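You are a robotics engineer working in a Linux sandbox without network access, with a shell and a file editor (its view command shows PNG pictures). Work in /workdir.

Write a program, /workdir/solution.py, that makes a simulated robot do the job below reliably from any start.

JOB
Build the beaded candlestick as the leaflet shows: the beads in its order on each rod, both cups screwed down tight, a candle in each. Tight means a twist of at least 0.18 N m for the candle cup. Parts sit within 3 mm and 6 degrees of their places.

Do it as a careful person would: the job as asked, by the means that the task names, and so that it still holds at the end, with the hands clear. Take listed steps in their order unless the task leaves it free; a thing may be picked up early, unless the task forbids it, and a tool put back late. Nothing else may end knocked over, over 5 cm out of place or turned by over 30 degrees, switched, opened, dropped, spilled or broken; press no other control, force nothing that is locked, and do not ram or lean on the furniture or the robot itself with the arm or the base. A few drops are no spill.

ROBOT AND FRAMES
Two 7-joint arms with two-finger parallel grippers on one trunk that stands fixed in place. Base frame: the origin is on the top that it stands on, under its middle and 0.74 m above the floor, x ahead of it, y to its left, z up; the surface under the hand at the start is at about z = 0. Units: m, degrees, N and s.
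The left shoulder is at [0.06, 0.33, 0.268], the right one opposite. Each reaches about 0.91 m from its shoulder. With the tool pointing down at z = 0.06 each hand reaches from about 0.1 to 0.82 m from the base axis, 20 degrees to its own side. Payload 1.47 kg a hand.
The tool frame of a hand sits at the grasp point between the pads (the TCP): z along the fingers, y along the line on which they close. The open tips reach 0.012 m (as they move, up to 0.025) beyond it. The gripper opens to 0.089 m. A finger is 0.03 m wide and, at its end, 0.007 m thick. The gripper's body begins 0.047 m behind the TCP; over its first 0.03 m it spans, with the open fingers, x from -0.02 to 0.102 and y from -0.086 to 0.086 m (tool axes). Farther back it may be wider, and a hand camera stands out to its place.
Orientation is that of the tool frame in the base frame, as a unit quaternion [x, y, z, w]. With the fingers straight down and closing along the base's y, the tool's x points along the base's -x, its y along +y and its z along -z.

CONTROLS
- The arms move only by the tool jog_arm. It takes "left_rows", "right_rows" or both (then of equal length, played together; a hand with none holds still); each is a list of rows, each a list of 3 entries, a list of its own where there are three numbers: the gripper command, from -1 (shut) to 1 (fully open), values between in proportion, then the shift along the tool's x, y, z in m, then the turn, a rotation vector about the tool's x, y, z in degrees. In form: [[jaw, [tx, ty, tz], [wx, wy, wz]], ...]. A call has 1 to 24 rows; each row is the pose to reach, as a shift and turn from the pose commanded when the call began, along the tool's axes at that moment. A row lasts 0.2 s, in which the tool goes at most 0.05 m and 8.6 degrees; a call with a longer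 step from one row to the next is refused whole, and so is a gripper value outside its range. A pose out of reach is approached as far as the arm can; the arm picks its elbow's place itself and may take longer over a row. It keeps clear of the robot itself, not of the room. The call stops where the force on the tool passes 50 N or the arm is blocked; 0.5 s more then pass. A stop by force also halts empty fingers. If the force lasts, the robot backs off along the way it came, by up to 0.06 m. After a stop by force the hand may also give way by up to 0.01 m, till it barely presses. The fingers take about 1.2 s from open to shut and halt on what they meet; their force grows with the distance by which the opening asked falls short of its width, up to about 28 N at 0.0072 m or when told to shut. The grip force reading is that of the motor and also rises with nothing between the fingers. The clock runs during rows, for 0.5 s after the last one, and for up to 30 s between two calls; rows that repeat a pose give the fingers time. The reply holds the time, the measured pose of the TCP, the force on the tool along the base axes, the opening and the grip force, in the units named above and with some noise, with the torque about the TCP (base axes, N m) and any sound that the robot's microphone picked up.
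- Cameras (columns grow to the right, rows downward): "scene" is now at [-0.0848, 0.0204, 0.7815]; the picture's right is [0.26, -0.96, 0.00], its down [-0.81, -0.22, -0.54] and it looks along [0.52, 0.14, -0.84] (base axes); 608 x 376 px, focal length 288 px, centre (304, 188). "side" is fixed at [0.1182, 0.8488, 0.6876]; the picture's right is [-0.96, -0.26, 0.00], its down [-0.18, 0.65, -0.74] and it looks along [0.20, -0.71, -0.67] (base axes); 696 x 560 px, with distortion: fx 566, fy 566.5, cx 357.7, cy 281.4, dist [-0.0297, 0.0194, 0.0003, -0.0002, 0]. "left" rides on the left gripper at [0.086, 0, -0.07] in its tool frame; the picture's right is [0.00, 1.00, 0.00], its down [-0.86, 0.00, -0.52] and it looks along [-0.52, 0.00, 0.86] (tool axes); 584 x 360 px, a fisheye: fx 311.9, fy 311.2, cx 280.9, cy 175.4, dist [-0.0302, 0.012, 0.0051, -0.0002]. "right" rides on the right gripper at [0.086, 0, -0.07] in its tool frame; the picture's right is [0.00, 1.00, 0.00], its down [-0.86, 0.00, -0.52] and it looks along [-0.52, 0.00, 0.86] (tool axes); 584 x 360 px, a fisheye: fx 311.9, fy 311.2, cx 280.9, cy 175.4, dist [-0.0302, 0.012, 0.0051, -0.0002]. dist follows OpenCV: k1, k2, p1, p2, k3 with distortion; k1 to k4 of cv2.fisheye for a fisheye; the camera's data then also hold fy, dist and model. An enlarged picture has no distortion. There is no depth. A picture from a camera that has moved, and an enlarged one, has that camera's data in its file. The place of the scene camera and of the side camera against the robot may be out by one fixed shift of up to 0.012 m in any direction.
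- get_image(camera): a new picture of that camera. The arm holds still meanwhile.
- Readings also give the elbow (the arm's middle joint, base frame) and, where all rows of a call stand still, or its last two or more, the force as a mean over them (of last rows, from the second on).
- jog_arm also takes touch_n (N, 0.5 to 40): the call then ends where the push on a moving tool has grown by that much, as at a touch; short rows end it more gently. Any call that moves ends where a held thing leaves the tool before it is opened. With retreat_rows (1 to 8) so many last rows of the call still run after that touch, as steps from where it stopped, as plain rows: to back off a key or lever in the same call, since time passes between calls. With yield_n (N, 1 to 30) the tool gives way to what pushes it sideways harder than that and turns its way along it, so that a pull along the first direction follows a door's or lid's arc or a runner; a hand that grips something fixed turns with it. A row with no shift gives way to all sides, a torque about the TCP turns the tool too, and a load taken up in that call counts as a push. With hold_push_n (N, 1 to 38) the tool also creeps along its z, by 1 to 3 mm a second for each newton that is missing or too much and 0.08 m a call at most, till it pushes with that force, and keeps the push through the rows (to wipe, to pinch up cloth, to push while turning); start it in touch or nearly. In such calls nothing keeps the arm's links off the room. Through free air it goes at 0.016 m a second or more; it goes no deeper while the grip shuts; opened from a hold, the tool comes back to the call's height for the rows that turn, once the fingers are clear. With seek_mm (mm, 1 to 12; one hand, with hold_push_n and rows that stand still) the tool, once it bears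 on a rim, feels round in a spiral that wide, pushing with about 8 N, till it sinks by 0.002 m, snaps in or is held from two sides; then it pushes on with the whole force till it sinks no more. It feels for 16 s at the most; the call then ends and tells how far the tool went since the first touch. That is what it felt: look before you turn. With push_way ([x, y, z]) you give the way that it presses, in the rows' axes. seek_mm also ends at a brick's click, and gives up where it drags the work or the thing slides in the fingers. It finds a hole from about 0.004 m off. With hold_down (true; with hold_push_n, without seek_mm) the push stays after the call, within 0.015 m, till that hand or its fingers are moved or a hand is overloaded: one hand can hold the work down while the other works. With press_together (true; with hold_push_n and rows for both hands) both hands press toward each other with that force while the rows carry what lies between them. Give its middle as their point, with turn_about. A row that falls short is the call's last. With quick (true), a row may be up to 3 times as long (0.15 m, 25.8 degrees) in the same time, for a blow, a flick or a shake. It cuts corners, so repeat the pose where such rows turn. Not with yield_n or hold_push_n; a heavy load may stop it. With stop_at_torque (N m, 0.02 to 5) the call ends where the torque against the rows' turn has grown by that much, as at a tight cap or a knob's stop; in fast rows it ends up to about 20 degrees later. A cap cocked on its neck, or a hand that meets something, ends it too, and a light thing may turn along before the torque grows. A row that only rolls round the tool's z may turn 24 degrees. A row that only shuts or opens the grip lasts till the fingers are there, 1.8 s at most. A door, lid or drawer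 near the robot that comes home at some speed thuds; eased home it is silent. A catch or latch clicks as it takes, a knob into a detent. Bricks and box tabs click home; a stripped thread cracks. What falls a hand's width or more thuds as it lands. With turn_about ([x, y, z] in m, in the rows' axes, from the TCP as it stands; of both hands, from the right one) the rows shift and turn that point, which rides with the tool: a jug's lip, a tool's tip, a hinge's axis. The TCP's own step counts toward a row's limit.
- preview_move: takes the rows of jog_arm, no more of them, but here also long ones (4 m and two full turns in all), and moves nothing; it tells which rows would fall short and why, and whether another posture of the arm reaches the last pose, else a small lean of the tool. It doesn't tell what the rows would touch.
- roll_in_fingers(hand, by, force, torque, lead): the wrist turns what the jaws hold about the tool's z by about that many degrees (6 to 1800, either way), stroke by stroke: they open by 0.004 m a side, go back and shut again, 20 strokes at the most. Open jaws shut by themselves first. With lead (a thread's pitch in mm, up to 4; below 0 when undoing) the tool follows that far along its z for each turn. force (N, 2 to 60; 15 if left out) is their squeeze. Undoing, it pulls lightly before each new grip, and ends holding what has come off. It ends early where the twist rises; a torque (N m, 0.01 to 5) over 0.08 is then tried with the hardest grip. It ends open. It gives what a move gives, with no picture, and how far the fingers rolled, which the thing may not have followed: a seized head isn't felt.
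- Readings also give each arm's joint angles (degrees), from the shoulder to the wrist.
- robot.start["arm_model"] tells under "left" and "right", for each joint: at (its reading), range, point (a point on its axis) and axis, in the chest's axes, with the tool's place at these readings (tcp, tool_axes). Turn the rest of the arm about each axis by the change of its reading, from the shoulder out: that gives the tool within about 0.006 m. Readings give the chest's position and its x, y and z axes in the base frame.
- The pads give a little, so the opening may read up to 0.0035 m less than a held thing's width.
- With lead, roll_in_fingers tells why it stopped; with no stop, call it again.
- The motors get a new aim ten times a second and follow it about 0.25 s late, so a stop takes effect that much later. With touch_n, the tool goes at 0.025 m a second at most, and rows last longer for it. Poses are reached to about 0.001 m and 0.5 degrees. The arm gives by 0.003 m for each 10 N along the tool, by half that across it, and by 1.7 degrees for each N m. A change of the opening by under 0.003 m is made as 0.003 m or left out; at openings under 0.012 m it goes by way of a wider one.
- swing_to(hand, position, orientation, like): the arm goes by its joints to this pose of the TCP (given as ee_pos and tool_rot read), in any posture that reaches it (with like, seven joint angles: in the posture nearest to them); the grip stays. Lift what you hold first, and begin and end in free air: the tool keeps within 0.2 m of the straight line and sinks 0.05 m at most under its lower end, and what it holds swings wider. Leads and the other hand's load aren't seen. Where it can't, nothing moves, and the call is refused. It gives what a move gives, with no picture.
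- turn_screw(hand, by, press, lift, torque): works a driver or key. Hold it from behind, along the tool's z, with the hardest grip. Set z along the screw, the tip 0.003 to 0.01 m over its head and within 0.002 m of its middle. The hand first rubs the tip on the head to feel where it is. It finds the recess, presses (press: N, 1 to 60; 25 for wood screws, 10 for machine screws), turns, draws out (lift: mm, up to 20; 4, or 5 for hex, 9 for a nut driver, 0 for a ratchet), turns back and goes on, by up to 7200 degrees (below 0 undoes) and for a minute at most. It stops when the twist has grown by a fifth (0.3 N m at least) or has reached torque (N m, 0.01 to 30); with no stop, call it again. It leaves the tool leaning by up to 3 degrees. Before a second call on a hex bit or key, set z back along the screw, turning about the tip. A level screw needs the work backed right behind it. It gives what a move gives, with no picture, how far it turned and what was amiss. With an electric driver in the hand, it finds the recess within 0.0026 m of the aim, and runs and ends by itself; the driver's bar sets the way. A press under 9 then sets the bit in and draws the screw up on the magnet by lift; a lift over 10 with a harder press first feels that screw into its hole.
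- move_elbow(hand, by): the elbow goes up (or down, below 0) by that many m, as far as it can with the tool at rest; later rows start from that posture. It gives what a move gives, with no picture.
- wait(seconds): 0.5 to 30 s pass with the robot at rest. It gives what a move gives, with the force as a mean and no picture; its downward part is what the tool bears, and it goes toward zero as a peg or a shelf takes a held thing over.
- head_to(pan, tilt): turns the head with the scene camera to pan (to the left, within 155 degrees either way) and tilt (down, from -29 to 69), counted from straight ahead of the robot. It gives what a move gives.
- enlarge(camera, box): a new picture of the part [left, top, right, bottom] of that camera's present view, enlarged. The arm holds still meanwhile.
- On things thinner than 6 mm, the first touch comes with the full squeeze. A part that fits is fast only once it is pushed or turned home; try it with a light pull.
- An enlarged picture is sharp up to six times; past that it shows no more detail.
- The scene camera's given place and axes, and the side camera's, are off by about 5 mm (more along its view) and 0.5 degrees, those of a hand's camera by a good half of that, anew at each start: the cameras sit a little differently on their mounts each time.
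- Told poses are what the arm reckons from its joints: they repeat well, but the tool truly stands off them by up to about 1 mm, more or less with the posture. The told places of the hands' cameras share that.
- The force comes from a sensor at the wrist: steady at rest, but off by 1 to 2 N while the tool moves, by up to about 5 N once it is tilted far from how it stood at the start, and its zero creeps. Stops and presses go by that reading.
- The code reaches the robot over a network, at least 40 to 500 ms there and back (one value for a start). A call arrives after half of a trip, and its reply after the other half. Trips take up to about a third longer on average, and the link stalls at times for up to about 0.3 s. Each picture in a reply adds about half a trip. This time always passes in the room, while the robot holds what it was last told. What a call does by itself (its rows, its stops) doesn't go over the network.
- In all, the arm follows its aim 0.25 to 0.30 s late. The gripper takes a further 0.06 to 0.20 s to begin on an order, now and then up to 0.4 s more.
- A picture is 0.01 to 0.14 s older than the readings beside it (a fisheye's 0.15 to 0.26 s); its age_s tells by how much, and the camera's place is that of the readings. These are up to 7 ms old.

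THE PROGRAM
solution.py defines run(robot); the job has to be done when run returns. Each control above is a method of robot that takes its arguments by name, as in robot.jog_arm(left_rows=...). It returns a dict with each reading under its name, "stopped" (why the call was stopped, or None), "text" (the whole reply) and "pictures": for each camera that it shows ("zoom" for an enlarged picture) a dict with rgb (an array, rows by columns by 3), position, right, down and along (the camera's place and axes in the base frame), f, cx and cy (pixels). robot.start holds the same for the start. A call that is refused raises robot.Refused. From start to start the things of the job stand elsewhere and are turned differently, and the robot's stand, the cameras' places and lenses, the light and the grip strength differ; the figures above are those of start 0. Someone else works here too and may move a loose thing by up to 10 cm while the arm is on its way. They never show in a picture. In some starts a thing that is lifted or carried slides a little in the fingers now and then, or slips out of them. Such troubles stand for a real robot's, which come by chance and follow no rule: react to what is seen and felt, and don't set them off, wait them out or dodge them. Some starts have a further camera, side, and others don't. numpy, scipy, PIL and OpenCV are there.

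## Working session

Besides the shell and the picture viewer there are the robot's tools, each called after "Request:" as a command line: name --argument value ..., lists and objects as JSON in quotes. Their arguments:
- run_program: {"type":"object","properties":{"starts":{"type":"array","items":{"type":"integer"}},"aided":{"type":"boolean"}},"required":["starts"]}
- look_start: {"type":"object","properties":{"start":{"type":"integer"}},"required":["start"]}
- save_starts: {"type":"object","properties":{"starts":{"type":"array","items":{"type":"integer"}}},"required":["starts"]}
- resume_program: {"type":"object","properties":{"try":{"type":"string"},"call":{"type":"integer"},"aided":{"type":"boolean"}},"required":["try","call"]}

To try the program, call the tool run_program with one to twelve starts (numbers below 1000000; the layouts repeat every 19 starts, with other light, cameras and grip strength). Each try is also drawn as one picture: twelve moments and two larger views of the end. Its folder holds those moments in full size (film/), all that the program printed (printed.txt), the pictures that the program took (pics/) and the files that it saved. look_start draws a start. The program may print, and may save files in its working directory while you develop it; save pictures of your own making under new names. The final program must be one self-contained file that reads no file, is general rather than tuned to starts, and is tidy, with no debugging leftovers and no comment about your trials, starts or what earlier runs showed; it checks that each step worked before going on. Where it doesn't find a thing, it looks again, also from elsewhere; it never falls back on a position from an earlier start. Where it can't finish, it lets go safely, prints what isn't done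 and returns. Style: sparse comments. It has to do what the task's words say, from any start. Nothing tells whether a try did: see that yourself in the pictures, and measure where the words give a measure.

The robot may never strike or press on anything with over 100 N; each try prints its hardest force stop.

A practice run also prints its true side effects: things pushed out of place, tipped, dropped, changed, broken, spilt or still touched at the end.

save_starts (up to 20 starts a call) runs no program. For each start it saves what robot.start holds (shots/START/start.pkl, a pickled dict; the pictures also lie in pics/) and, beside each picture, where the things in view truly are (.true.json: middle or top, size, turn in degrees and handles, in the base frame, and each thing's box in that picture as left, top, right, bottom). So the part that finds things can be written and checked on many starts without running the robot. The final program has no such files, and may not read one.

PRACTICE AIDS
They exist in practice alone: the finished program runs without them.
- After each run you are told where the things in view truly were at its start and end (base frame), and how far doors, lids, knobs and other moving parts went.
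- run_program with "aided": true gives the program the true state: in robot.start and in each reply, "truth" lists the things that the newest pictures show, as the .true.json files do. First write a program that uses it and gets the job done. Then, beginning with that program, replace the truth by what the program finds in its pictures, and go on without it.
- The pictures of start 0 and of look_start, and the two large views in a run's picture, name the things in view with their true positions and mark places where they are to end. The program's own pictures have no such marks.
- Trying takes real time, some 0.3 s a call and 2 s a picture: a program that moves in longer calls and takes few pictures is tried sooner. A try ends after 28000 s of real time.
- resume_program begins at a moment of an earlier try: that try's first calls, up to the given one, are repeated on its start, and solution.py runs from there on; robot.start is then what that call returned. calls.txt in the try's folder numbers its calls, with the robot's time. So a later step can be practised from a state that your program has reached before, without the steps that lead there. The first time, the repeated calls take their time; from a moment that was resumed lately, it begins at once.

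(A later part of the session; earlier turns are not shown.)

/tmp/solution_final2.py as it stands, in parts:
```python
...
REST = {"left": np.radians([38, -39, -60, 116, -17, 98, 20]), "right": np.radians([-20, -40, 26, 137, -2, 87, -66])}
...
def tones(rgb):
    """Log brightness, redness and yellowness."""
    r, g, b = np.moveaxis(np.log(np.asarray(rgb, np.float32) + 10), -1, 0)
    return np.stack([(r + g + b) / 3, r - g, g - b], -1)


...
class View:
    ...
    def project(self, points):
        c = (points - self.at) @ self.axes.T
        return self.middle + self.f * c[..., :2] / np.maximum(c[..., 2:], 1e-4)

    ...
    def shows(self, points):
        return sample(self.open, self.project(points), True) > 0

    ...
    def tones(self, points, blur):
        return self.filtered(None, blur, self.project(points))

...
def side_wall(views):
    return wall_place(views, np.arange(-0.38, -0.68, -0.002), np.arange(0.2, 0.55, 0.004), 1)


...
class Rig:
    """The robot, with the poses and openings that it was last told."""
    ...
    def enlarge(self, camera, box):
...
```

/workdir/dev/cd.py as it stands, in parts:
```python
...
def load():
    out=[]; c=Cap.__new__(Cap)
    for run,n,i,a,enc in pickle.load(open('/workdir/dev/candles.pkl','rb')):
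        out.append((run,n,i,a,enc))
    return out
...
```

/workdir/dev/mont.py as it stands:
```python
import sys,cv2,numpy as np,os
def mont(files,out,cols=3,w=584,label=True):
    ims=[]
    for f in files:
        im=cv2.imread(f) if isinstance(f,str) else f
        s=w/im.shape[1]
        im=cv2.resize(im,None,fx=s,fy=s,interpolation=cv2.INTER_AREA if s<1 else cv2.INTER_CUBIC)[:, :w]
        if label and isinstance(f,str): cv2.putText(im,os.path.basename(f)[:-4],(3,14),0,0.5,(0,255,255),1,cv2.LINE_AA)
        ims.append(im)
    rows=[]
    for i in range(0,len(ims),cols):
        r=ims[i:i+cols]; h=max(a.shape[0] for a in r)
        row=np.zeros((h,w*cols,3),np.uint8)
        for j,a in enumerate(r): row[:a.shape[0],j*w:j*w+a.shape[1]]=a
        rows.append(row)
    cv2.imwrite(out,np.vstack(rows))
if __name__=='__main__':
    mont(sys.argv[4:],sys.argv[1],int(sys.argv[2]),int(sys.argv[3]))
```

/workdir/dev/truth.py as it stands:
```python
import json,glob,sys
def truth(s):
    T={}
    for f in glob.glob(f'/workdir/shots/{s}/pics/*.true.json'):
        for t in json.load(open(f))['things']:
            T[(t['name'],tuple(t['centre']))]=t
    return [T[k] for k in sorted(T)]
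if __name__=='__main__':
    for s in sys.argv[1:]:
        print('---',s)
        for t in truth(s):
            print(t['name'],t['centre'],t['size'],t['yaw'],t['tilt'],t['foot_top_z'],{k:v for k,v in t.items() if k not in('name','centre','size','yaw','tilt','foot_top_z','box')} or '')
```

```bash
cd /workdir; sed -n 260,760p src/70_job.py
```

```text
        shifted.failed, shifted.seen_closely = part.failed, True
        world.parts[world.parts.index(part)] = shifted
        space = self.spaces(shifted)[None]
        alike = [option for option in grasp_options(shifted, space, style._replace(least=min(0, style.least)))
                 if np.trace(option.R.T @ grasp.R) > 2.88]
        if style.placer:
            alike = [option for option in alike if option.hold.axis @ grasp.hold.axis > 0.999
                     and abs((option.hold.at - grasp.hold.at) @ grasp.hold.axis) < 0.008 and style.placer.deepest(option.hold)]
        alike = with_clearance(alike, space)
        if not alike:
            if not part.seen_closely:
                shifted.failed = list(part.failed)
            raise Trouble(f"the {kind.name} lies otherwise than it seemed")
        grasp = min(alike, key=lambda option: option.cost + 60 * np.linalg.norm(option.hold.at - grasp.hold.at)
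                    + 3 - np.trace(option.R.T @ grasp.R))
        (least, most), p, R = grasp.widths, grasp.p + shift, grasp.R
        if abs(rig.opening[hand] - most - 2 * style.play) > 0.001:
            rig.grip(hand, most + 2 * style.play)
        self.travel(down, p + np.outer((0.05, 0.08, down.high[2] - down.low[2]), grasp.lift), R)
        rig.line(hand, p, touch_n=5)
        note("down", (rig.pose(hand)[0] - p) * 1000, rig.force(hand), "hold", grasp.hold.at, grasp.hold.axis)
        if rig.pose(hand)[0][2] > p[2] + 0.002:
            raise Trouble(f"the fingers didn't get round the {kind.name}")
        width = rig.grip(hand, 0)
        note("grip", width, rig.force(hand))
        if not least - 0.0025 < width < most + 0.0025:
            rig.grip(hand, max(most, width) + 2 * style.play)
            raise Lost(f"the fingers missed the {kind.name}")
        p, R = rig.pose(hand)
        self.held[hand] = Hold(kind, (seen.at - p) @ R * (1, 0, 1), grasp.hold.axis, 3.0 if seen.axis[2] == 1 else 10.0)
        world.parts.remove(shifted)
        self.rise(hand)

    def set_down(self, hand):
        """Puts the held part on a free spot of the table, as near upright as the hand gets it."""
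        rig, world, hold = self.rig, self.world, self.held[hand]
        space, spots = self.space(hand), TABLE[48:180:8, ::8].reshape(-1, 3)
        spots = spots[np.linalg.norm(spots - SHOULDER[hand] * (1, 1, 0), axis=1) < 0.55]
        room = np.minimum.reduce([ball_gaps(as_balls(spots, 0)[:, None], np.vstack([space.things[::3], TRUNK_BALLS])),
                                  world.room.gap(spots)] + [slab.outside(spots) for slab in world.slabs])
        spots = spots[np.argsort(-np.minimum(room, 0.08) + 0.1 * np.abs(spots - (0.33, 0.1, 0)).sum(1))[:6]]
        turns = [tool_down(0, tilt) for tilt in sorted(range(-70, 71, 5), key=abs)]
        ups = [(R @ hold.axis)[2] for R in turns]
        tilts = np.degrees(np.arccos(np.clip(np.abs(ups) if hold.kind.is_bead else ups, -1, 1)))
        unsteady = tilts if hold.kind is DISH else np.minimum(tilts, np.abs(tilts - 90) + 6)
        for k, spot, yaw in product(np.argsort(unsteady.round(), kind="stable"), spots, np.radians(np.arange(0, 360, 30))):
            R = about(2, yaw) @ turns[k]
            low = spot - R @ hold.at + hold.kind.depth_below(R @ hold.axis) * UP
            low[2] = max(low[2], -(box_corners(hold.releasing) @ R[2]).min())
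            if space.hand_gap(low + np.outer((0.001, 0.05, 0.1, 0.2), UP), R, hold.releasing, 0.01).min() > 0.008:
                down = approach(space, low, R, (world.stand.top + 0.025) * UP, hold.boxes, rig.joints(hand))
                if down:
                    self.swing(hand, down.q)
                    rig.line(hand, low + 0.006 * UP, touch_n=4)
                    rig.line(hand, low, speed=0.01, touch_n=3)
                    self.let_go(hand)
                    return
        raise Trouble("no room to put the part down")

    def let_go(self, hand):
        self.rig.grip(hand, max(self.rig.width(hand), 2 * self.held[hand].kind.radius) + 2 * FINGER_PLAY)
        self.held[hand] = None
        self.rise(hand)

    def in_the_way(self, wanted):
        """The fewest near neighbours without which one of the wanted parts could be taken, the last of them first."""
        everything = self.world.parts
        apart = {part: min(np.linalg.norm(part.at - other.at) for other in wanted) for part in everything if part not in wanted}
        near = [part for part in sorted(apart, key=apart.get) if apart[part] < 0.13][:5]
        try:
            for count in range(1, len(near) + 1):
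                self.world.parts = [part for part in everything if part not in near[:count]]
                if self.choose(wanted, None):
                    return near[:count][::-1]
        finally:
            self.world.parts = everything
        return []

    def shift_board(self, part):
        """Slides a board a little way off a part at its edge, by a bare peg."""
        rig, world, shut, spaces = self.rig, self.world, hand_boxes(0), self.spaces()
        k = np.argmin([board.outside(part.at) for board in world.boards])
        board = world.boards[k]
        if abs(board.outside(part.at)) > 0.03 or world.board_shifts[k] == 2:
            return
        local = board.local(part.at)
        edge = np.argmax(np.abs(local) - board.half)
        way = -np.sign(local[edge]) * about(2, board.yaw)[:, edge]
        pegs = sorted(world.on_board(k, PEGS), key=lambda peg: np.linalg.norm(np.cross(peg - part.at, way)) - 0.2 * peg @ way)
        for peg, yaw, hand in product(pegs, range(0, 360, 90), HANDS):
            R = tool_down(math.degrees(board.yaw) + yaw)
            p = peg + (tip_reach(0) + 0.0025) * UP - (0.007 + (box_corners(shut)[:16] @ (way @ R)).max()) * way
            end = p + 0.028 * way
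            places = np.vstack([np.linspace(p, p + 0.2 * UP, 12), end + 0.03 * UP])
            down = (spaces[hand].hand_gap(places, R, shut, 0.01).min() > 0.003
                    and approach(spaces[hand], p, R, (world.stand.top + 0.025) * UP, shut, rig.joints(hand)))
            if down:
                self.park(other(hand))
                rig.grip(hand, 0)
                self.swing(hand, down.q)
                self.feel_along(hand, [p], R)
                world.board_shifts[k] += 1
                part.failed.clear()
                rig.line(hand, end, speed=0.02, touch_n=12)
                note("shift", peg, rig.force(hand))
                rig.line(hand, rig.aim[hand][0] - 0.003 * way)
                raise Lost("a board was moved to get at a part")

    def fetch(self, kind, rod):
        """Takes a part of a kind; or moves one, or what is in its way, to where it can be taken."""
        parts = [part for part in self.world.parts if part.kind is kind]
        if not parts:
            raise Lost(f"no {kind.name} is to be seen")
        best = self.choose(parts, rod)
        if not best or best[0].cost > 3:
            rough = self.choose(parts, None)
            best = rough if rough and (not best or rough[0].cost < best[0].cost - 1.5) else best
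        best = best or next(filter(None, (self.choose([part], None) for part in self.in_the_way(parts))), None)
        for part in parts:
            if not best or part is best[0].part and len(part.failed) > 2:
                self.shift_board(part)
        if not best:
            raise Lost(f"no {kind.name} can be gripped")
        grasp, down = best
        note("grasp", kind.name, down.hand, "at", grasp.part.at, grasp.part.axis, "cost %.2f" % grasp.cost, "z", grasp.R[:, 2], bool(grasp.style.placer))
        try:
            self.pick(grasp, down)
        except Trouble:
            grasp.part.failed.append((grasp.R, grasp.lift))
            raise
        if not grasp.style.placer:
            self.set_down(down.hand)
            raise Lost(f"a {grasp.part.kind.name} was moved to get at it")

    # putting parts on

    def aim_at(self, hand, rod, onto):
        """Looks at the rod's mouth and at the held part; returns how far above its nominal height the mouth is likely to be."""
        stand, hold = self.world.stand, self.held[hand]
        shape, at = stand.landmark(rod)
        targets = at + shape.hull[::3] + 0.003 * unit(shape.hull[::3] * (1, 1, 0))
        tried, views, misses = [], [], 0
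        while len(tried) < 5:
            low, before = (stand.top + 0.005 - stand.mouth(rod)[2]) * bool(views), hold.bottom
            tried.append(self.peek(hand, onto.high - np.outer((low, low / 2, -0.02), UP), onto.R, targets, tried))
            hold.at, hold.axis, share = locate_held(hold, tried[-1:])
            view = tried[-1].without(hold.at + 1.05 * (hold.hull - hold.at))
            seen = locate_upright(shape, views + [view], at, 0.009)
            note("aim", "hold", hold.at * 1000, hold.axis, "%.2f" % share, "mouth", seen.at, (seen.at - at) * 1000, "%.2f" % seen.share)
            if seen.share > 0.3:
                views, fit, misses = views + [view], seen, 0
                if len(views) > 1 and share > 0.25 and np.linalg.norm(hold.bottom - before) < 0.0012:
                    break
            elif (misses := misses + 1) > 1:
                raise Lost("the rod isn't where it was")
        if share < 0.25:
            raise Trouble(f"the {hold.kind.name} doesn't show well in the fingers")
        note("held wick", hold.kind is CANDLE and wick_evidence([view.in_hand() for view in tried], hold.at, hold.axis))
        if hold.kind is CANDLE and wick_evidence([view.in_hand() for view in tried], hold.at, hold.axis) < 0:
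            hold.at, hold.axis = hold.taken = hold.at - END_FOR_END * hold.axis, -hold.axis
            raise Trouble("the candle is held wick down")
        stand.tips[rod][:2] = fit.at[:2]
        return 0.3 * (fit.at[2] - at[2])

    def put_on(self, hand, rod):
        rig, stand, hold = self.rig, self.world.stand, self.held[hand]
        kind = hold.kind
        self.park(other(hand))
        onto = Placer(stand, rod, self.spaces(), self.near()).plan(hand, hold)
        if not onto:
            hold.failures += 9
            raise Trouble(f"the {kind.name} can't go on as it is held")
        stand.tried.append(onto)
        self.swing(hand, onto.q)
        higher = self.aim_at(hand, rod, onto)
        if angle_between(onto.R @ hold.axis, UP) > 15:
            raise Trouble(f"the {kind.name} has turned in the fingers")
        R, placer = turn_between(onto.R @ hold.axis, UP) @ onto.R, Placer(stand, rod, self.spaces(), self.near())
        self.travel(onto, placer.tcp(hold, R, placer.mouth[2] + np.array([0.02, 0.03, 0.045])), R)
        lowest = placer.lowest(hand, hold, rig.joints(hand), R, (rig.aim[hand][0] + R @ hold.bottom)[2])
        if lowest is None:
            raise Trouble(f"the {kind.name} can't be lowered as it is held")
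        self.thread(hand, placer, R, lowest, higher)
        stand.stacks[rod].append(kind)
        stand.tried.clear()
        self.let_go(hand)
        self.confirm(hand, rod)

    def thread(self, hand, placer, R, lowest, higher):
        """Feels the held part into the mouth below it and lowers it."""
        rig, hold = self.rig, self.held[hand]
        kind, top, trim, free = hold.kind, placer.mouth[2], higher * UP, rig.force(hand)
        entered = 0.0018 if kind is CUP else 0.0045
        deep_enough = max(entered, top - placer.heights(kind)[0] - 0.006)

        def lower(z, **options):
            stop = rig.line(hand, placer.tcp(hold, R, z) + trim, R, **options)
            self.check_hold(hand)
            p, turned = rig.pose(hand)
            off = placer.mouth + higher * UP - (p + turned @ hold.bottom)
            if stop == FELL_SHORT and off[2] < deep_enough and rig.force(hand)[2] < free[2] + 2.5:
                raise Trouble(f"the arm can't bring the {kind.name} down")
            return stop, off

        trim[:2] += lower(top + 0.009, speed=0.05, touch_n=5)[1][:2]
        free = rig.force(hand)
        for force in {CUP: (4.5, 4.5, 7), DISH: (4.5, 4.5, 6)}.get(kind, (7, 10, 13)):
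            off = lower(max(top - 0.008, lowest), speed=0.01, touch_n=force)[1]
            push, touch, sight = rig.force(hand) - free, rig.pose(hand)[0], unit(hold.at - MOUNT_AT)
            note("enter", off * 1000, push)
            if off[2] > entered:
                break
            if off[2] < -0.001 and (R @ sight)[2] < -0.4:
                # An early touch shows that the part is farther along the camera's sight than was thought.
                farther = sight * off[2] / (R @ sight)[2]
                hold.at, hold.taken = hold.at + farther, (hold.taken[0] + farther, hold.taken[1])
            else:
                # Leaning on the mouth's chamfer tells which way its middle lies.
                lower(top - off[2] - (0.002 if kind is DISH else 0.003), speed=0.01)
                lean = rig.force(hand) - free
                note("lean", lean)
                trim[:2] += np.clip(0.0006 * lean[:2], -0.001, 0.001)
                if kind is not CUP and lean[2] < 1.5:
                    continue
            if kind is CUP and self.thread_takes(hand, touch, free):
                break
            rig.line(hand, touch + 0.005 * UP, R)
            lower(top + 0.004, speed=0.05)
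        else:
            raise Trouble(f"the {kind.name} didn't go on")
        if kind is CUP:
            return
        for _ in range(3):
            if np.linalg.norm(push[:2]) > 1.2:
                trim[:2] += 0.0007 * unit(push[:2])
            stop, off = lower(lowest, touch_n=6)
            push = rig.force(hand) - free
            note("lower", bool(stop), off * 1000, push, "fall %.3f" % (top + higher - off[2] - placer.seat))
            if not stop or top - off[2] < lowest + 0.005:
                break
        if off[2] < deep_enough:
            raise Trouble(f"the {kind.name} stuck near the mouth")

    def thread_takes(self, hand, touch, free):
        """Turns the held cup a little under a push; a light pull then tells whether it is on the thread."""
        rig, R, turn = self.rig, self.rig.aim[hand][1], about(2, -0.07)
        turned = touch + (R - turn @ R) @ self.held[hand].at
        rig.line(hand, touch - 0.003 * UP, speed=0.01)
        for rise in (-0.003, 0.0025):
            rig.line(hand, turned + rise * UP, turn @ R, speed=0.01)
        pull = free[2] - rig.force(hand)[2]
        note("pull", pull)
        rig.line(hand, turned)
        return pull > 2

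    def confirm(self, hand, rod):
        """Sees that the newest part sits on its rod; in doubt, looks from other sides and for the base."""
        stand, (p, R), views = self.world.stand, self.rig.aim[hand], []
        for attempt in range(8):
            if attempt == 5:
                self.survey()
            part = stand.parts(rod)[-1]
            targets = part.at + part.kind.hull[::5]
            with suppress(Trouble):
                if attempt < 2:
                    views.append(self.peek(hand, p + np.outer((0, 0.03), UP), R, targets, views))
                else:
                    views = [self.side_view(hand, part.at, 120 * attempt)]
                if sits_at(part, views):
                    return
        raise Lost(f"the {stand.stacks[rod].pop().name} didn't stay on")

    def recover(self, trouble, attempt):
        note("TROUBLE", trouble)
        lost = isinstance(trouble, Lost) or attempt % 3 == 2
        for hand in HANDS:
            try:
                self.rise(hand)
                self.check_hold(hand)
            except Lost:
                lost = True
        for hand, hold in self.held.items():
            if hold:
                hold.failures += 1
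                if hold.failures > 3:
                    self.set_down(hand)
                    lost = True
        if lost:
            self.survey()

    def persist(self, step):
        """Runs a step till it works, looking again after each trouble; a fit with nothing to go on counts as one."""
        for attempt in range(15):
            try:
                return step()
            except (Trouble, ValueError) as trouble:
                reason = trouble
            with suppress(Trouble, ValueError):
                self.recover(reason, attempt)
        raise Trouble(reason)

    def add(self, rod):
        """Brings the next part of the leaflet onto a rod."""
        stack = self.world.stand.stacks[rod]
        kind, count = (LEAFLET_ORDER[rod] + (CANDLE,))[len(stack)], len(stack)

        def step():
            for hand, hold in self.held.items():
                if hold and hold.kind is not kind:
                    self.set_down(hand)
                    raise Lost("a part was put down")
            if len(stack) == count:
                if not any(self.held.values()):
                    self.fetch(kind, rod)
                self.put_on(next(hand for hand in HANDS if self.held[hand]), rod)
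            if kind is CUP:
                self.tighten(rod)

        self.persist(step)

    # screwing the cups down

    def plan_screwing(self, rod):
        """The approaches of the hand that turns the cup and of the one that holds the base down."""
        stand, shut = self.world.stand, hand_boxes(0)
        cup, plate = stand.parts(rod)[-1], stand.plate
        low, boxes = cup.at + 0.024 * UP, hand_boxes(2 * CUP.radius + 0.012)
        sweep = as_balls(low + circles([(0.085, 0.076), (0.04, 0.06), (0.04, 0.12)], 16)[0], 0.035)
        things, corners, presses = self.world.things(), box_corners(shut)[:16], []
        spots = list(product((-0.012, 0, 0.012), (0.028, -0.028))) + list(product((0.081, -0.081), (0.018, 0, -0.018)))
        for (x, y), yaw, tilt, roll in product(spots, range(0, 360, 30), (30, 42, 54), range(0, 360, 90)):
            R = tool_down(math.degrees(plate.yaw) + yaw, tilt) @ about(2, math.radians(roll))
            tips = corners @ R.T
            p = plate.world((x, y), plate.top) - tips[tips[:, 2] < tips[:, 2].min() + 0.002].mean(0)
            presses.append((p, R))
        space = self.space("left", np.vstack([things, sweep]), np.zeros((0, 4)))
        p, R = (np.array(column) for column in zip(*presses))
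        gap = np.min([space.hand_gap(p + 0.012 * UP - back * R[:, :, 2], R, shut, 0.01) for back in (0, 0.03, 0.07, 0.12)], 0)
        presses = [presses[i] for i in np.argsort(-gap)[:(gap > 0.008).sum()]]
        best, best_cost = None, np.inf
        for hand, space in list(self.spaces(spare=0.006).items())[:2]:
            overs = [approach(space, low, R, 0.07 * UP, boxes, self.rig.joints(hand)) for R in map(tool_down, range(0, 360, 30))
                     if space.hand_gap(low + np.outer((0.05, 0.07), UP), R, boxes).min() > 0.007]
            overs = [over._replace(cost=over.cost + 0.3 * abs(over.q[6]) + stand.reluctance(hand, over.R))
                     for over in overs if over]
            if not overs:
                continue
            over, helper = min(overs, key=lambda over: over.cost), other(hand)
            arm = whole_arm_balls(hand, over.q, 0.04) + (0, 0, 0, 0.015)
            space, found = self.space(helper, things, np.vstack([arm, arm - (0, 0, 0.07, 0), sweep])), 0
            for p, R in presses:
                high = p + 0.012 * UP - 0.16 * R[:, 2]
                if found < 12 and space.hand_gap(np.linspace(p + 0.012 * UP, high, 6), R, shut, 0.01).min() > 0.008:
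                    press = approach(space, p, R, high - p, shut, self.rig.joints(helper))
                    found += bool(press)
                    cost = over.cost + press.cost + stand.reluctance(helper, R) if press else np.inf
                    if cost < best_cost:
                        best, best_cost = (over, press), cost
        if not best:
            raise Trouble("the hands can't both get at the candlestick")
        return best

    def twist(self, hand):
        """Turns the cup on with the hardest grip, in small steps, and returns the greatest twist that it stood."""
        rig = self.rig
        opening, idle, twists = rig.opening[hand], rig.twist(hand), [0.0]
        if abs(rig.grip(hand, 0) - 2 * CUP.radius) > 0.003:
            rig.grip(hand, opening)
            raise Lost("the cup isn't between the fingers")
        while len(twists) < 10 and twists[-1] < MOST_TWIST:
            rig.call("jog_arm", **{hand + "_rows": [[-1, [0, 0, 0], [0, 0, 0.7]]] * 2})
            twists.append(rig.twist(hand) - idle)
        note("twist", np.round(twists, 2))
        rig.grip(hand, opening)
        rig.aim[hand] = rig.pose(hand)
        return max(twists)

    def roll(self, hand, rod, by, torque, squeeze):
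        """Rolls the cup in the fingers; returns the twist that ended this early, or 0."""
        rig = self.rig
        reply = rig.call("roll_in_fingers", hand=hand, by=by, lead=1, torque=torque, force=squeeze)
        rig.aim[hand], rig.opening[hand] = rig.pose(hand), rig.width(hand)
        self.world.stand.turned[rod] += abs(reply.get("fingers rolled", 0))
        note("rolled", by, reply.get("fingers rolled"), self.world.stand.turned[rod], reply["stopped"], rig.pose(hand)[0], rig.force(other(hand)))
        why = reply["stopped"] or ""
        told = re.search(r"([\d.]+) N m", why)
        if why and not told and "torque asked" not in why:
            raise Trouble(f"the roll was stopped: {why}")
        return float(told[1]) if told else torque * bool(why)

    def screw(self, hand, rod):
        """Rolls the cup down its thread till it is tight."""
        stand, rolled = self.world.stand, 0.0
        for _ in range(10):
            to_go = THREAD_DEGREES - stand.turned[rod]
            if rolled and to_go > 400:
                raise Trouble("the cup was stopped short of its seat")
            felt = self.twist(hand) if rolled or to_go < 0 else 0.0
            if max(rolled, felt) >= TIGHT_TWIST and felt > 0.05:
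                stand.tight[rod] = felt
                stand.tried.clear()
                return
            # A long roll that begins against resistance may not stop, so the seat has to come well within one.
            if rolled or felt > 0.05:
                rolled = self.roll(hand, rod, 20, TIGHT_TWIST, 60)
            else:
                rolled = self.roll(hand, rod, min(to_go - 400, 900) if to_go > 600 else max(to_go, 0) + 300, SEATING_TWIST, 15)
        raise Trouble("the cup didn't get tight")

    def find_cup(self, views, rod):
        """The fit of the cup on a rod, however far down its thread it is."""
        at = self.world.stand.parts(rod)[-1].at
        fits = [locate_upright(CUP, views, at + lift * UP, 0.009) for lift in (0, -0.0025, 0.0025)]
        return max(fits, key=lambda fit: fit.share)

    def tighten(self, rod):
        rig, stand = self.rig, self.world.stand
        over, press = self.plan_screwing(rod)
        hand, helper = over.hand, press.hand
        stand.tried += [over, press]
        note("screw", hand, np.degrees(over.q), "press", press.low, press.R[:, 2], np.degrees(press.q))
        self.park(helper)
        rig.grip(hand, 2 * CUP.radius + 0.012)
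        self.swing(hand, over.q)
        cup, views = stand.parts(rod)[-1], []
        for _ in range(2):
            views.append(self.peek(hand, over.low + np.outer((0.05, 0.08), UP), over.R, cup.at + CUP.hull[::5], views))
        fit = self.find_cup(views, rod)
        note("cup", (fit.at - cup.at) * 1000, "%.2f" % fit.share)
        if fit.share < 0.3:
            raise Lost("the cup isn't where it was")
        stand.tips[rod][:2] = fit.at[:2]
        self.travel(over, [over.low + fit.at - cup.at + 0.05 * UP], over.R)
        rig.grip(helper, 0)
        self.swing(helper, press.q)
        try:
            self.feel_along(helper, [press.low + 0.012 * UP], press.R)
            if not rig.line(helper, press.low - 0.006 * UP, speed=0.01, touch_n=3):
                raise Lost("the base isn't under the finger")
            rig.call("jog_arm", **{helper + "_rows": [[-1, [0, 0, 0], [0, 0, 0]]] * 8},
                     hold_push_n=15, hold_down=True, push_way=(-press.R[2]).tolist())
            rig.aim[helper] = rig.pose(helper)
            note("pressing", rig.pose(helper)[0] - press.low, rig.force(helper))
            last = locate_upright(CUP, [rig.look(hand, fit.at + 1.3 * CUP.hull)], fit.at, 0.004)
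            note("cup again", (last.at - fit.at) * 1000, "%.2f" % last.share)
            self.feel_along(hand, [over.low + (last.at if last.share > 0.3 else fit.at) - cup.at], over.R)
            self.screw(hand, rod)
        finally:
            rig.line(hand, rig.aim[hand][0] + 0.04 * UP, touch_n=12)
            rig.line(helper, rig.aim[helper][0] + 0.012 * UP)
            rig.line(helper, press.high, press.R, touch_n=12)
            self.rise(helper)

    def build(self):
        self.world = World(self.read_room())
        with suppress(Trouble):
            self.park("right")
            self.measure_wall()
        self.persist(self.survey)
        for step in range(len(LEAFLET_ORDER[TALL])):
            for rod in (TALL, SHORT):
                if step < len(LEAFLET_ORDER[rod]):
                    self.add(rod)
        for rod in (SHORT, TALL):
            self.add(rod)

    def finish(self):
        for hand in HANDS:
            with suppress(Trouble):
                self.rise(hand)
                if self.held[hand]:
                    self.set_down(hand)
                self.park(hand)

    def report(self):
        for rod, name in enumerate(ROD_NAMES):
            stand = self.world.stand if self.world else Stand()
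            missing = [kind.name for kind in (LEAFLET_ORDER[rod] + (CANDLE,))[len(stand.stacks[rod]):]]
            if CUP in stand.stacks[rod] and not stand.tight[rod]:
                missing.insert(0, "tightening the cup")
            if missing:
                print(f"The {name} rod is not done: " + ", ".join(missing))
            else:
                print(f"The {name} rod is done; its cup stood a twist of {stand.tight[rod]:.2f} N m.")


def run(robot):
    job = Job(robot)
    try:
        job.build()
    except Trouble as trouble:
        print("Stopped:", trouble)
    if job.world:
        job.finish()
    job.report()
```

```bash
cd /workdir; export OMP_NUM_THREADS=1 OPENBLAS_NUM_THREADS=1; cat dev/src.py; cat dev/common.py | head -40; cat runs/039_start116/pics/002_zoom.json; ls shots | wc -l; ls shots | head -100 | tr '\n' ' '; ls shots/0 shots/0/pics; ls runs | wc -l
```

```text
import glob,sys
sys.path.insert(0,'/workdir/dev')
for _f in sorted(glob.glob('/workdir/src/*.py')): exec(compile(open(_f).read(),_f,'exec'))
import pickle,time
def note(*a): pass
from mont import mont
from truth import truth
np.set_printoptions(precision=4,suppress=True,linewidth=200)
def calls(run):
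    out=[]
    with open(f'/workdir/runs/{run}/calls.pkl','rb') as f:
        while True:
            try: out.append(pickle.load(f))
            except EOFError: return out
def decode(p):
    p=dict(p); p['rgb']=cv2.imdecode(np.frombuffer(p['rgb'],np.uint8),1)[...,::-1].copy(); return p
def views_of(run,offsets=None):
    """(call index, camera, box, View, state) for each enlarge of a recorded run."""
    class Fake:
        Refused=Exception
    C=calls(run); f=Fake(); f.start=C[0][2]; rig=Rig(f); out=[]
    if offsets: rig.offset.update(offsets)
    for i,(n,k,r) in enumerate(C):
        if 'left_ee_pos' in r: rig.state=r
        if n=='enlarge' and 'refused' not in r:
            f.enlarge=lambda **kk: {'pictures':{'zoom':decode(r['pictures']['zoom'])}}
            v=rig.enlarge(k['camera'],k['box']); v.index=i; v.box=k['box']; v.state=rig.state; out.append(v)
    return out
def ortho(views,x0,x1,y0,y1,res,z):
    X,Y=np.meshgrid(np.arange(x1,x0,-res),np.arange(y1,y0,-res),indexing='ij'); P=np.stack([X,Y,0*X+z],-1)
    best=np.full(X.shape,-1.); img=np.zeros(X.shape+(3,),np.uint8)
    for v in views:
        w=np.where(v.shows(P),unit(v.at-P)[...,2],-2); m=w>best; img[m]=sample(v.rgb,v.project(P))[m]; best=np.maximum(best,w)
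    return img[...,::-1].copy()
_run=run
_enl=Rig.enlarge
def _enlarge(self,camera,box):
    v=_enl(self,camera,box); v.index=REC.n; v.offset=self.offset[camera]; v.hidden=None; return v
Rig.enlarge=_enlarge
_wo=View.without
def _without(self,local):
    v=_wo(self,local); v.hidden=local; return v
View.without=_without
CAP=open('cap.pkl','wb')
def _enc(a):
    if isinstance(a,View): return ('View',a.index,a.offset,a.grey,a.hidden)
    if isinstance(a,Kind): return ('Kind',a.name)
    if isinstance(a,Shape): return ('Rod',ROD_ENDS.index(a))
    if isinstance(a,(Part,Hold,Slab,Room)): return (type(a).__name__,{k:_enc(b) for k,b in a.__dict__.items() if k not in('balls','failed')})
    if isinstance(a,list): return [_enc(b) for b in a]
    return a
def _cap(name):
    f=globals()[name]
    def g(*a,**k):
        pickle.dump((name,REC.n,_enc(list(a)),k),CAP); CAP.flush(); return f(*a,**k)
    globals()[name]=g
for _n in('locate_closely','locate_held','locate_upright'): _cap(_n)
_read=World.read
def _wread(self,views,held):
    pickle.dump(('read',REC.n,_enc([self.room,views,held,[list(s) for s in self.stand.stacks],list(self.stand.tight)]),{}),CAP)
    _read(self,views,held)
    pickle.dump(('world',REC.n,_enc([self.room,self.boards,list(self.stand.tips),self.parts]),{}),CAP); CAP.flush()
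    note('survey tips',self.stand.tips,len(self.parts),'weak',[(p.kind.name,p.at.round(3).tolist(),round(float(p.score),2)) for p in self.parts if p.score<0.4])
World.read=_wread
def run(robot):
    global REC
    REC=Rec(robot)
    try: _run(REC)
    except Exception:
        note(traceback.format_exc()); print(traceback.format_exc()[-600:])
    note('END t',REC.last_t); print('calls',REC.n,'t',REC.last_t,'real %.0f'%(time.time()-REC.t0))
{"position": [-0.0862, 0.0104, 0.7782], "right": [0.1392, -0.9903, 0.0], "down": [-0.8568, -0.1205, -0.5013], "along": [0.4964, 0.0698, -0.8653], "f": 364.9, "cx": 304.0, "cy": 184.3, "age_s": 0.044}19
0 1 10 11 12 13 14 15 16 17 18 2 3 4 5 6 7 8 9 shots/0:
pics
start.pkl

shots/0/pics:
000_left.json
000_left.png
000_left.true.json
000_right.json
000_right.png
000_right.true.json
000_scene.json
000_scene.png
000_scene.true.json
000_side.json
000_side.png
000_side.true.json
144
```

Request:
save_starts --starts '[116]'

```text
shots/116: start.pkl, pics/000_scene.true.json, pics/000_right.true.json, pics/000_left.true.json, pics/000_side.true.json
```

```bash
cd /workdir/dev; export OMP_NUM_THREADS=1 OPENBLAS_NUM_THREADS=1; cat > t77.py <<'E'
from src import *
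import json
def pic(path):
    p=json.load(open(path+'.json')); p['rgb']=cv2.imread(path+'.png')[...,::-1].copy(); return p
class Fake: Refused=Exception
f=Fake(); f.start=pickle.load(open('../shots/116/start.pkl','rb')); rig=Rig(f); views=[]
ims=[]
for n in ('002','004','007'):
    f.enlarge=lambda **k:{'pictures':{'zoom':pic(f'../runs/039_start116/pics/{n}_zoom')}}
    v=rig.enlarge('scene',[0,0,1,1]); views.append(v)
    across,along=np.arange(-0.38,-0.68,-0.002),np.arange(0.2,0.55,0.004)
    P=np.zeros((len(across),len(along),3)); P[...,1]=across[:,None]; P[...,0]=along
    vals=np.hstack([np.where(v.shows(P),v.tones(P,1.0)[...,1:].sum(-1),np.nan) for v in views])
    known=np.isfinite(vals).sum(1)>8
    print(n,known.sum(),across[known], side_wall(views))
    im=v.rgb[...,::-1].copy(); im[v.open==0]//=3
    for u in v.project(P[::5,::5]).reshape(-1,2): cv2.circle(im,tuple(int(a) for a in u),0,(0,0,255))
    ims.append(im)
cv2.imwrite('../view/m.png',np.hstack(ims))
E
python3 t77.py
```

```text
002 12 [-0.38  -0.382 -0.384 -0.386 -0.388 -0.39  -0.392 -0.394 -0.396 -0.398 -0.4   -0.402] None
004 13 [-0.38  -0.382 -0.384 -0.386 -0.388 -0.39  -0.392 -0.394 -0.396 -0.398 -0.4   -0.402 -0.672] None
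007 32 [-0.38  -0.382 -0.384 -0.386 -0.388 -0.39  -0.392 -0.394 -0.396 -0.398 -0.4   -0.402 -0.404 -0.406 -0.408 -0.41  -0.412 -0.414 -0.416 -0.418 -0.42  -0.422 -0.424 -0.426 -0.428 -0.43  -0.432 -0.434
 -0.436 -0.438 -0.44  -0.672] None
```

View /workdir/view/m.png

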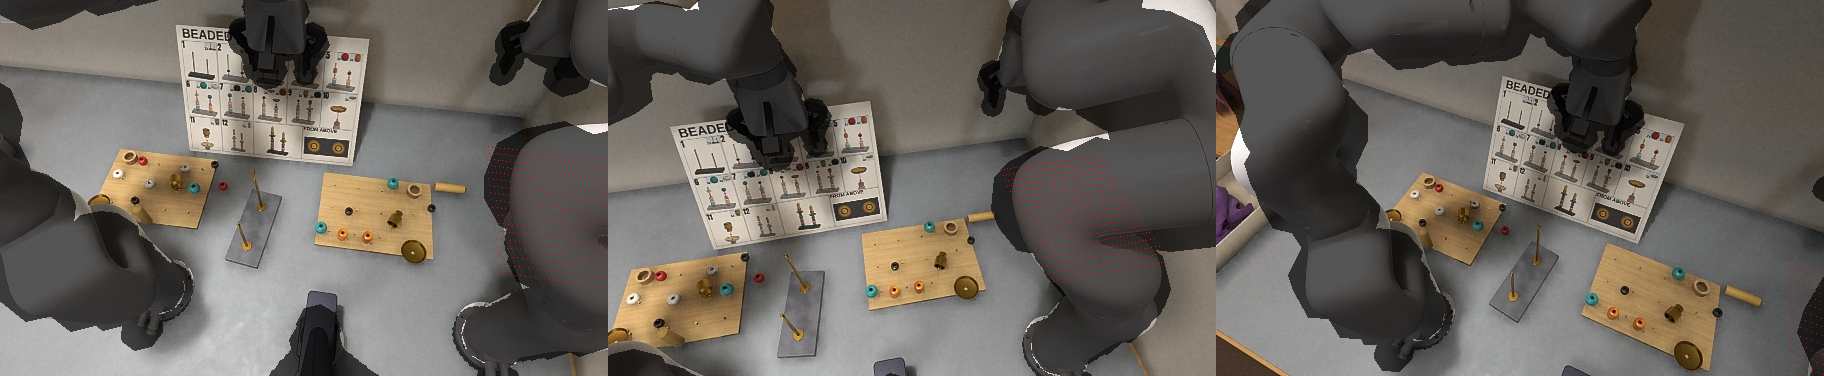

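Request:
save_starts --starts '[2000,2001,2002,2003,2004,2005,2006,2007,2008,2009,2010,2011,2012,2013,2014,2015,2016,2017,2018,2019]'

```text
shots/2000: start.pkl, pics/000_scene.true.json, pics/000_right.true.json, pics/000_left.true.json, pics/000_side.true.json
shots/2001: start.pkl, pics/000_scene.true.json, pics/000_right.true.json, pics/000_left.true.json, pics/000_side.true.json
shots/2002: start.pkl, pics/000_scene.true.json, pics/000_right.true.json, pics/000_left.true.json, pics/000_side.true.json
shots/2003: start.pkl, pics/000_scene.true.json, pics/000_right.true.json, pics/000_left.true.json, pics/000_side.true.json
shots/2004: start.pkl, pics/000_scene.true.json, pics/000_right.true.json, pics/000_left.true.json, pics/000_side.true.json
shots/2005: start.pkl, pics/000_scene.true.json, pics/000_right.true.json, pics/000_left.true.json, pics/000_side.true.json
shots/2006: start.pkl, pics/000_scene.true.json, pics/000_right.true.json, pics/000_left.true.json, pics/000_side.true.json
shots/2007: start.pkl, pics/000_scene.true.json, pics/000_right.true.json, pics/000_left.true.json, pics/000_side.true.json
shots/2008: start.pkl, pics/000_scene.true.json, pics/000_right.true.json, pics/000_left.true.json, pics/000_side.true.json
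shots/2009: start.pkl, pics/000_scene.true.json, pics/000_right.true.json, pics/000_left.true.json, pics/000_side.true.json
shots/2010: start.pkl, pics/000_scene.true.json, pics/000_right.true.json, pics/000_left.true.json, pics/000_side.true.json
shots/2011: start.pkl, pics/000_scene.true.json, pics/000_right.true.json, pics/000_left.true.json, pics/000_side.true.json
shots/2012: start.pkl, pics/000_scene.true.json, pics/000_right.true.json, pics/000_left.true.json, pics/000_side.true.json
shots/2013: start.pkl, pics/000_scene.true.json, pics/000_right.true.json, pics/000_left.true.json, pics/000_side.true.json
shots/2014: start.pkl, pics/000_scene.true.json, pics/000_right.true.json, pics/000_left.true.json, pics/000_side.true.json
shots/2015: start.pkl, pics/000_scene.true.json, pics/000_right.true.json, pics/000_left.true.json, pics/000_side.true.json
shots/2016: start.pkl, pics/000_scene.true.json, pics/000_right.true.json, pics/000_left.true.json, pics/000_side.true.json
shots/2017: start.pkl, pics/000_scene.true.json, pics/000_right.true.json, pics/000_left.true.json, pics/000_side.true.json
shots/2018: start.pkl, pics/000_scene.true.json, pics/000_right.true.json, pics/000_left.true.json, pics/000_side.true.json
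shots/2019: start.pkl, pics/000_scene.true.json, pics/000_right.true.json, pics/000_left.true.json, pics/000_side.true.json
```

Request:
save_starts --starts '[2020,2021,2022,2023,2024,2025,2026,2027,2028,2029,2030,2031,2032,2033,2034,2035,2036,2037,2038,2039]'

```text
shots/2020: start.pkl, pics/000_scene.true.json, pics/000_right.true.json, pics/000_left.true.json, pics/000_side.true.json
shots/2021: start.pkl, pics/000_scene.true.json, pics/000_right.true.json, pics/000_left.true.json, pics/000_side.true.json
shots/2022: start.pkl, pics/000_scene.true.json, pics/000_right.true.json, pics/000_left.true.json, pics/000_side.true.json
shots/2023: start.pkl, pics/000_scene.true.json, pics/000_right.true.json, pics/000_left.true.json, pics/000_side.true.json
shots/2024: start.pkl, pics/000_scene.true.json, pics/000_right.true.json, pics/000_left.true.json, pics/000_side.true.json
shots/2025: start.pkl, pics/000_scene.true.json, pics/000_right.true.json, pics/000_left.true.json, pics/000_side.true.json
shots/2026: start.pkl, pics/000_scene.true.json, pics/000_right.true.json, pics/000_left.true.json, pics/000_side.true.json
shots/2027: start.pkl, pics/000_scene.true.json, pics/000_right.true.json, pics/000_left.true.json, pics/000_side.true.json
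shots/2028: start.pkl, pics/000_scene.true.json, pics/000_right.true.json, pics/000_left.true.json, pics/000_side.true.json
shots/2029: start.pkl, pics/000_scene.true.json, pics/000_right.true.json, pics/000_left.true.json, pics/000_side.true.json
shots/2030: start.pkl, pics/000_scene.true.json, pics/000_right.true.json, pics/000_left.true.json, pics/000_side.true.json
shots/2031: start.pkl, pics/000_scene.true.json, pics/000_right.true.json, pics/000_left.true.json, pics/000_side.true.json
shots/2032: start.pkl, pics/000_scene.true.json, pics/000_right.true.json, pics/000_left.true.json, pics/000_side.true.json
shots/2033: start.pkl, pics/000_scene.true.json, pics/000_right.true.json, pics/000_left.true.json, pics/000_side.true.json
shots/2034: start.pkl, pics/000_scene.true.json, pics/000_right.true.json, pics/000_left.true.json, pics/000_side.true.json
shots/2035: start.pkl, pics/000_scene.true.json, pics/000_right.true.json, pics/000_left.true.json, pics/000_side.true.json
shots/2036: start.pkl, pics/000_scene.true.json, pics/000_right.true.json, pics/000_left.true.json, pics/000_side.true.json
shots/2037: start.pkl, pics/000_scene.true.json, pics/000_right.true.json, pics/000_left.true.json, pics/000_side.true.json
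shots/2038: start.pkl, pics/000_scene.true.json, pics/000_right.true.json, pics/000_left.true.json, pics/000_side.true.json
shots/2039: start.pkl, pics/000_scene.true.json, pics/000_right.true.json, pics/000_left.true.json, pics/000_side.true.json
```

Request:
save_starts --starts '[2040,2041,2042,2043,2044,2045,2046,2047,2048,2049,2050,2051,2052,2053,2054,2055,2056,2057,2058,2059]'

```text
shots/2040: start.pkl, pics/000_scene.true.json, pics/000_right.true.json, pics/000_left.true.json, pics/000_side.true.json
shots/2041: start.pkl, pics/000_scene.true.json, pics/000_right.true.json, pics/000_left.true.json, pics/000_side.true.json
shots/2042: start.pkl, pics/000_scene.true.json, pics/000_right.true.json, pics/000_left.true.json, pics/000_side.true.json
shots/2043: start.pkl, pics/000_scene.true.json, pics/000_right.true.json, pics/000_left.true.json, pics/000_side.true.json
shots/2044: start.pkl, pics/000_scene.true.json, pics/000_right.true.json, pics/000_left.true.json, pics/000_side.true.json
shots/2045: start.pkl, pics/000_scene.true.json, pics/000_right.true.json, pics/000_left.true.json, pics/000_side.true.json
shots/2046: start.pkl, pics/000_scene.true.json, pics/000_right.true.json, pics/000_left.true.json, pics/000_side.true.json
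shots/2047: start.pkl, pics/000_scene.true.json, pics/000_right.true.json, pics/000_left.true.json, pics/000_side.true.json
shots/2048: start.pkl, pics/000_scene.true.json, pics/000_right.true.json, pics/000_left.true.json, pics/000_side.true.json
shots/2049: start.pkl, pics/000_scene.true.json, pics/000_right.true.json, pics/000_left.true.json, pics/000_side.true.json
shots/2050: start.pkl, pics/000_scene.true.json, pics/000_right.true.json, pics/000_left.true.json, pics/000_side.true.json
shots/2051: start.pkl, pics/000_scene.true.json, pics/000_right.true.json, pics/000_left.true.json, pics/000_side.true.json
shots/2052: start.pkl, pics/000_scene.true.json, pics/000_right.true.json, pics/000_left.true.json, pics/000_side.true.json
shots/2053: start.pkl, pics/000_scene.true.json, pics/000_right.true.json, pics/000_left.true.json, pics/000_side.true.json
shots/2054: start.pkl, pics/000_scene.true.json, pics/000_right.true.json, pics/000_left.true.json, pics/000_side.true.json
shots/2055: start.pkl, pics/000_scene.true.json, pics/000_right.true.json, pics/000_left.true.json, pics/000_side.true.json
shots/2056: start.pkl, pics/000_scene.true.json, pics/000_right.true.json, pics/000_left.true.json, pics/000_side.true.json
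shots/2057: start.pkl, pics/000_scene.true.json, pics/000_right.true.json, pics/000_left.true.json, pics/000_side.true.json
shots/2058: start.pkl, pics/000_scene.true.json, pics/000_right.true.json, pics/000_left.true.json, pics/000_side.true.json
shots/2059: start.pkl, pics/000_scene.true.json, pics/000_right.true.json, pics/000_left.true.json, pics/000_side.true.json
```

Request:
save_starts --starts '[2060,2061,2062,2063,2064,2065,2066,2067,2068,2069,2070,2071,2072,2073,2074,2075,2076,2077,2078,2079]'

```text
shots/2060: start.pkl, pics/000_scene.true.json, pics/000_right.true.json, pics/000_left.true.json, pics/000_side.true.json
shots/2061: start.pkl, pics/000_scene.true.json, pics/000_right.true.json, pics/000_left.true.json, pics/000_side.true.json
shots/2062: start.pkl, pics/000_scene.true.json, pics/000_right.true.json, pics/000_left.true.json, pics/000_side.true.json
shots/2063: start.pkl, pics/000_scene.true.json, pics/000_right.true.json, pics/000_left.true.json, pics/000_side.true.json
shots/2064: start.pkl, pics/000_scene.true.json, pics/000_right.true.json, pics/000_left.true.json, pics/000_side.true.json
shots/2065: start.pkl, pics/000_scene.true.json, pics/000_right.true.json, pics/000_left.true.json, pics/000_side.true.json
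shots/2066: start.pkl, pics/000_scene.true.json, pics/000_right.true.json, pics/000_left.true.json, pics/000_side.true.json
shots/2067: start.pkl, pics/000_scene.true.json, pics/000_right.true.json, pics/000_left.true.json, pics/000_side.true.json
shots/2068: start.pkl, pics/000_scene.true.json, pics/000_right.true.json, pics/000_left.true.json, pics/000_side.true.json
shots/2069: start.pkl, pics/000_scene.true.json, pics/000_right.true.json, pics/000_left.true.json, pics/000_side.true.json
shots/2070: start.pkl, pics/000_scene.true.json, pics/000_right.true.json, pics/000_left.true.json, pics/000_side.true.json
shots/2071: start.pkl, pics/000_scene.true.json, pics/000_right.true.json, pics/000_left.true.json, pics/000_side.true.json
shots/2072: start.pkl, pics/000_scene.true.json, pics/000_right.true.json, pics/000_left.true.json, pics/000_side.true.json
shots/2073: start.pkl, pics/000_scene.true.json, pics/000_right.true.json, pics/000_left.true.json, pics/000_side.true.json
shots/2074: start.pkl, pics/000_scene.true.json, pics/000_right.true.json, pics/000_left.true.json, pics/000_side.true.json
shots/2075: start.pkl, pics/000_scene.true.json, pics/000_right.true.json, pics/000_left.true.json, pics/000_side.true.json
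shots/2076: start.pkl, pics/000_scene.true.json, pics/000_right.true.json, pics/000_left.true.json, pics/000_side.true.json
shots/2077: start.pkl, pics/000_scene.true.json, pics/000_right.true.json, pics/000_left.true.json, pics/000_side.true.json
shots/2078: start.pkl, pics/000_scene.true.json, pics/000_right.true.json, pics/000_left.true.json, pics/000_side.true.json
shots/2079: start.pkl, pics/000_scene.true.json, pics/000_right.true.json, pics/000_left.true.json, pics/000_side.true.json
```

```bash
cd /workdir/dev; export OMP_NUM_THREADS=1 OPENBLAS_NUM_THREADS=1; cat > t78.py <<'E'
from src import *
import os
S=sorted(int(s) for s in os.listdir('../shots'))
rows=[]
for s in S:
    st=pickle.load(open(f'../shots/{s}/start.pkl','rb'))
    rows.append(np.r_[s,s%19,st['right_ee_pos'],st['right_elbow'],st['right_joint angles'],st['left_ee_pos'],st['left_elbow'],st['left_joint angles'],st['right_tool_rot'],st['left_tool_rot'],st['pictures']['scene']['position']])
A=np.array(rows)
np.set_printoptions(precision=2,linewidth=250)
for name,sl in (('r ee',slice(2,5)),('r elbow',slice(5,8)),('r q',slice(8,15)),('l ee',slice(15,18)),('l elbow',slice(18,21)),('l q',slice(21,28)),('rot',slice(28,36)),('scene',slice(36,39))):
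    print(name); print(np.percentile(A[:,sl],[0,5,50,95,100],axis=0))
for r in A[np.argsort(A[:,6])[:14]]: print(int(r[0]),int(r[1]),r[2:8],r[8:15].round())
print('left')
for r in A[np.argsort(A[:,19])[:6]]: print(int(r[0]),int(r[1]),r[15:21],r[21:28].round())
print(np.degrees(REST['left']),np.degrees(REST['right']))
E
python3 t78.py
```

```text
r ee
[[ 0.31 -0.42  0.24]
 [ 0.35 -0.39  0.25]
 [ 0.4  -0.22  0.31]
 [ 0.48 -0.12  0.35]
 [ 0.49 -0.08  0.35]]
r elbow
[[-0.07 -0.43  0.41]
 [-0.03 -0.42  0.54]
 [ 0.02 -0.37  0.56]
 [ 0.08 -0.21  0.56]
 [ 0.11 -0.07  0.56]]
r q
[[ -92.2   -67.6   -51.7   107.5   -17.9    65.   -165.1 ]
 [ -60.32  -34.13  -30.32  115.18  -13.43   68.   -163.22]
 [  34.7   -24.55   -9.7   125.4    -3.75   78.15 -152.  ]
 [  55.11  -13.87   43.91  132.44   20.82   86.21  159.84]
 [  68.8    -9.3    62.7   148.2    52.    101.2   163.8 ]]
l ee
[[0.34 0.02 0.22]
 [0.36 0.03 0.25]
 [0.39 0.11 0.3 ]
 [0.46 0.22 0.35]
 [0.5  0.24 0.35]]
l elbow
[[-0.02  0.28  0.52]
 [ 0.02  0.29  0.54]
 [ 0.06  0.35  0.56]
 [ 0.12  0.44  0.57]
 [ 0.16  0.49  0.57]]
l q
[[   5.5   -37.9   -57.2    84.8   -28.5    62.4  -155.6 ]
 [  18.29  -33.26  -40.99  107.09  -17.61   66.   -153.72]
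 [  42.4   -15.    -11.7   119.45   -2.65   74.7  -142.55]
 [  73.51    5.     13.79  127.81    0.7    84.22 -138.2 ]
 [  81.7    13.     25.8   130.8     1.2    88.1  -133.5 ]]
rot
[[-0.  1. -0. -0. -0.  1. -0. -0.]
 [-0.  1. -0. -0. -0.  1. -0. -0.]
 [ 0.  1.  0.  0.  0.  1.  0.  0.]
 [ 0.  1.  0.  0.  0.  1.  0.  0.]
 [ 0.  1.  0.  0.  0.  1.  0.  0.]]
scene
[[-0.1   0.01  0.77]
 [-0.1   0.01  0.77]
 [-0.09  0.02  0.77]
 [-0.08  0.04  0.78]
 [-0.08  0.04  0.79]]
2062 10 [ 0.34 -0.2   0.35 -0.02 -0.43  0.54] [  44.  -35.  -14.  127.   -8.   87. -146.]
11 11 [ 0.41 -0.21  0.32  0.04 -0.43  0.55] [  62.  -27.  -35.  123.  -15.   80. -147.]
2000 5 [ 0.34 -0.19  0.35 -0.01 -0.42  0.54] [  47.  -33.  -14.  125.   -8.   87. -145.]
10 10 [ 0.4  -0.23  0.3   0.02 -0.42  0.55] [  51.  -29.  -28.  128.  -13.   78. -151.]
2055 3 [ 0.4  -0.23  0.29  0.02 -0.42  0.55] [  54.  -28.  -30.  129.  -14.   76. -150.]
2018 4 [ 0.39 -0.26  0.35 -0.   -0.42  0.54] [  44.  -31.  -23.  124.  -12.   85. -155.]
2043 10 [ 0.38 -0.27  0.33 -0.02 -0.42  0.54] [  39.  -33.  -21.  127.  -11.   84. -157.]
2019 5 [ 0.38 -0.27  0.35 -0.02 -0.42  0.54] [  39.  -33.  -20.  125.  -11.   86. -158.]
4 4 [ 0.31 -0.23  0.25 -0.07 -0.42  0.52] [  32.  -42.   -9.  148.   -6.   73. -153.]
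2025 11 [ 0.41 -0.22  0.28  0.03 -0.42  0.55] [  53.  -26.  -30.  130.  -13.   73. -150.]
2038 5 [ 0.38 -0.27  0.33 -0.02 -0.42  0.54] [  40.  -32.  -21.  128.  -11.   83. -157.]
2032 18 [ 0.38 -0.27  0.35 -0.02 -0.42  0.54] [  39.  -33.  -20.  125.  -11.   86. -158.]
9 9 [ 0.38 -0.27  0.35 -0.02 -0.42  0.54] [  39.  -32.  -20.  125.  -11.   86. -157.]
2071 0 [ 0.46 -0.25  0.25  0.07 -0.42  0.55] [  69.  -21.  -52.  127.  -18.   68. -154.]
left
4 4 [0.5  0.02 0.31 0.16 0.28 0.55] [  18.   12.   20.   90.   -4.   79. -142.]
2061 9 [0.5  0.03 0.33 0.16 0.28 0.54] [  15.   13.   23.   85.   -5.   83. -142.]
2056 4 [0.46 0.02 0.31 0.13 0.28 0.55] [  25.    6.   14.   97.   -1.   77. -141.]
9 9 [0.46 0.03 0.29 0.12 0.29 0.55] [  28.    5.   10.  101.   -1.   74. -142.]
2042 9 [0.46 0.03 0.25 0.12 0.29 0.56] [  23.    5.   14.  108.   -1.   68. -143.]
18 18 [0.46 0.05 0.26 0.11 0.29 0.56] [  29.    2.    6.  109.   -0.   69. -145.]
[ 38. -39. -60. 116. -17.  98.  20.] [-20. -40.  26. 137.  -2.  87. -66.]
```

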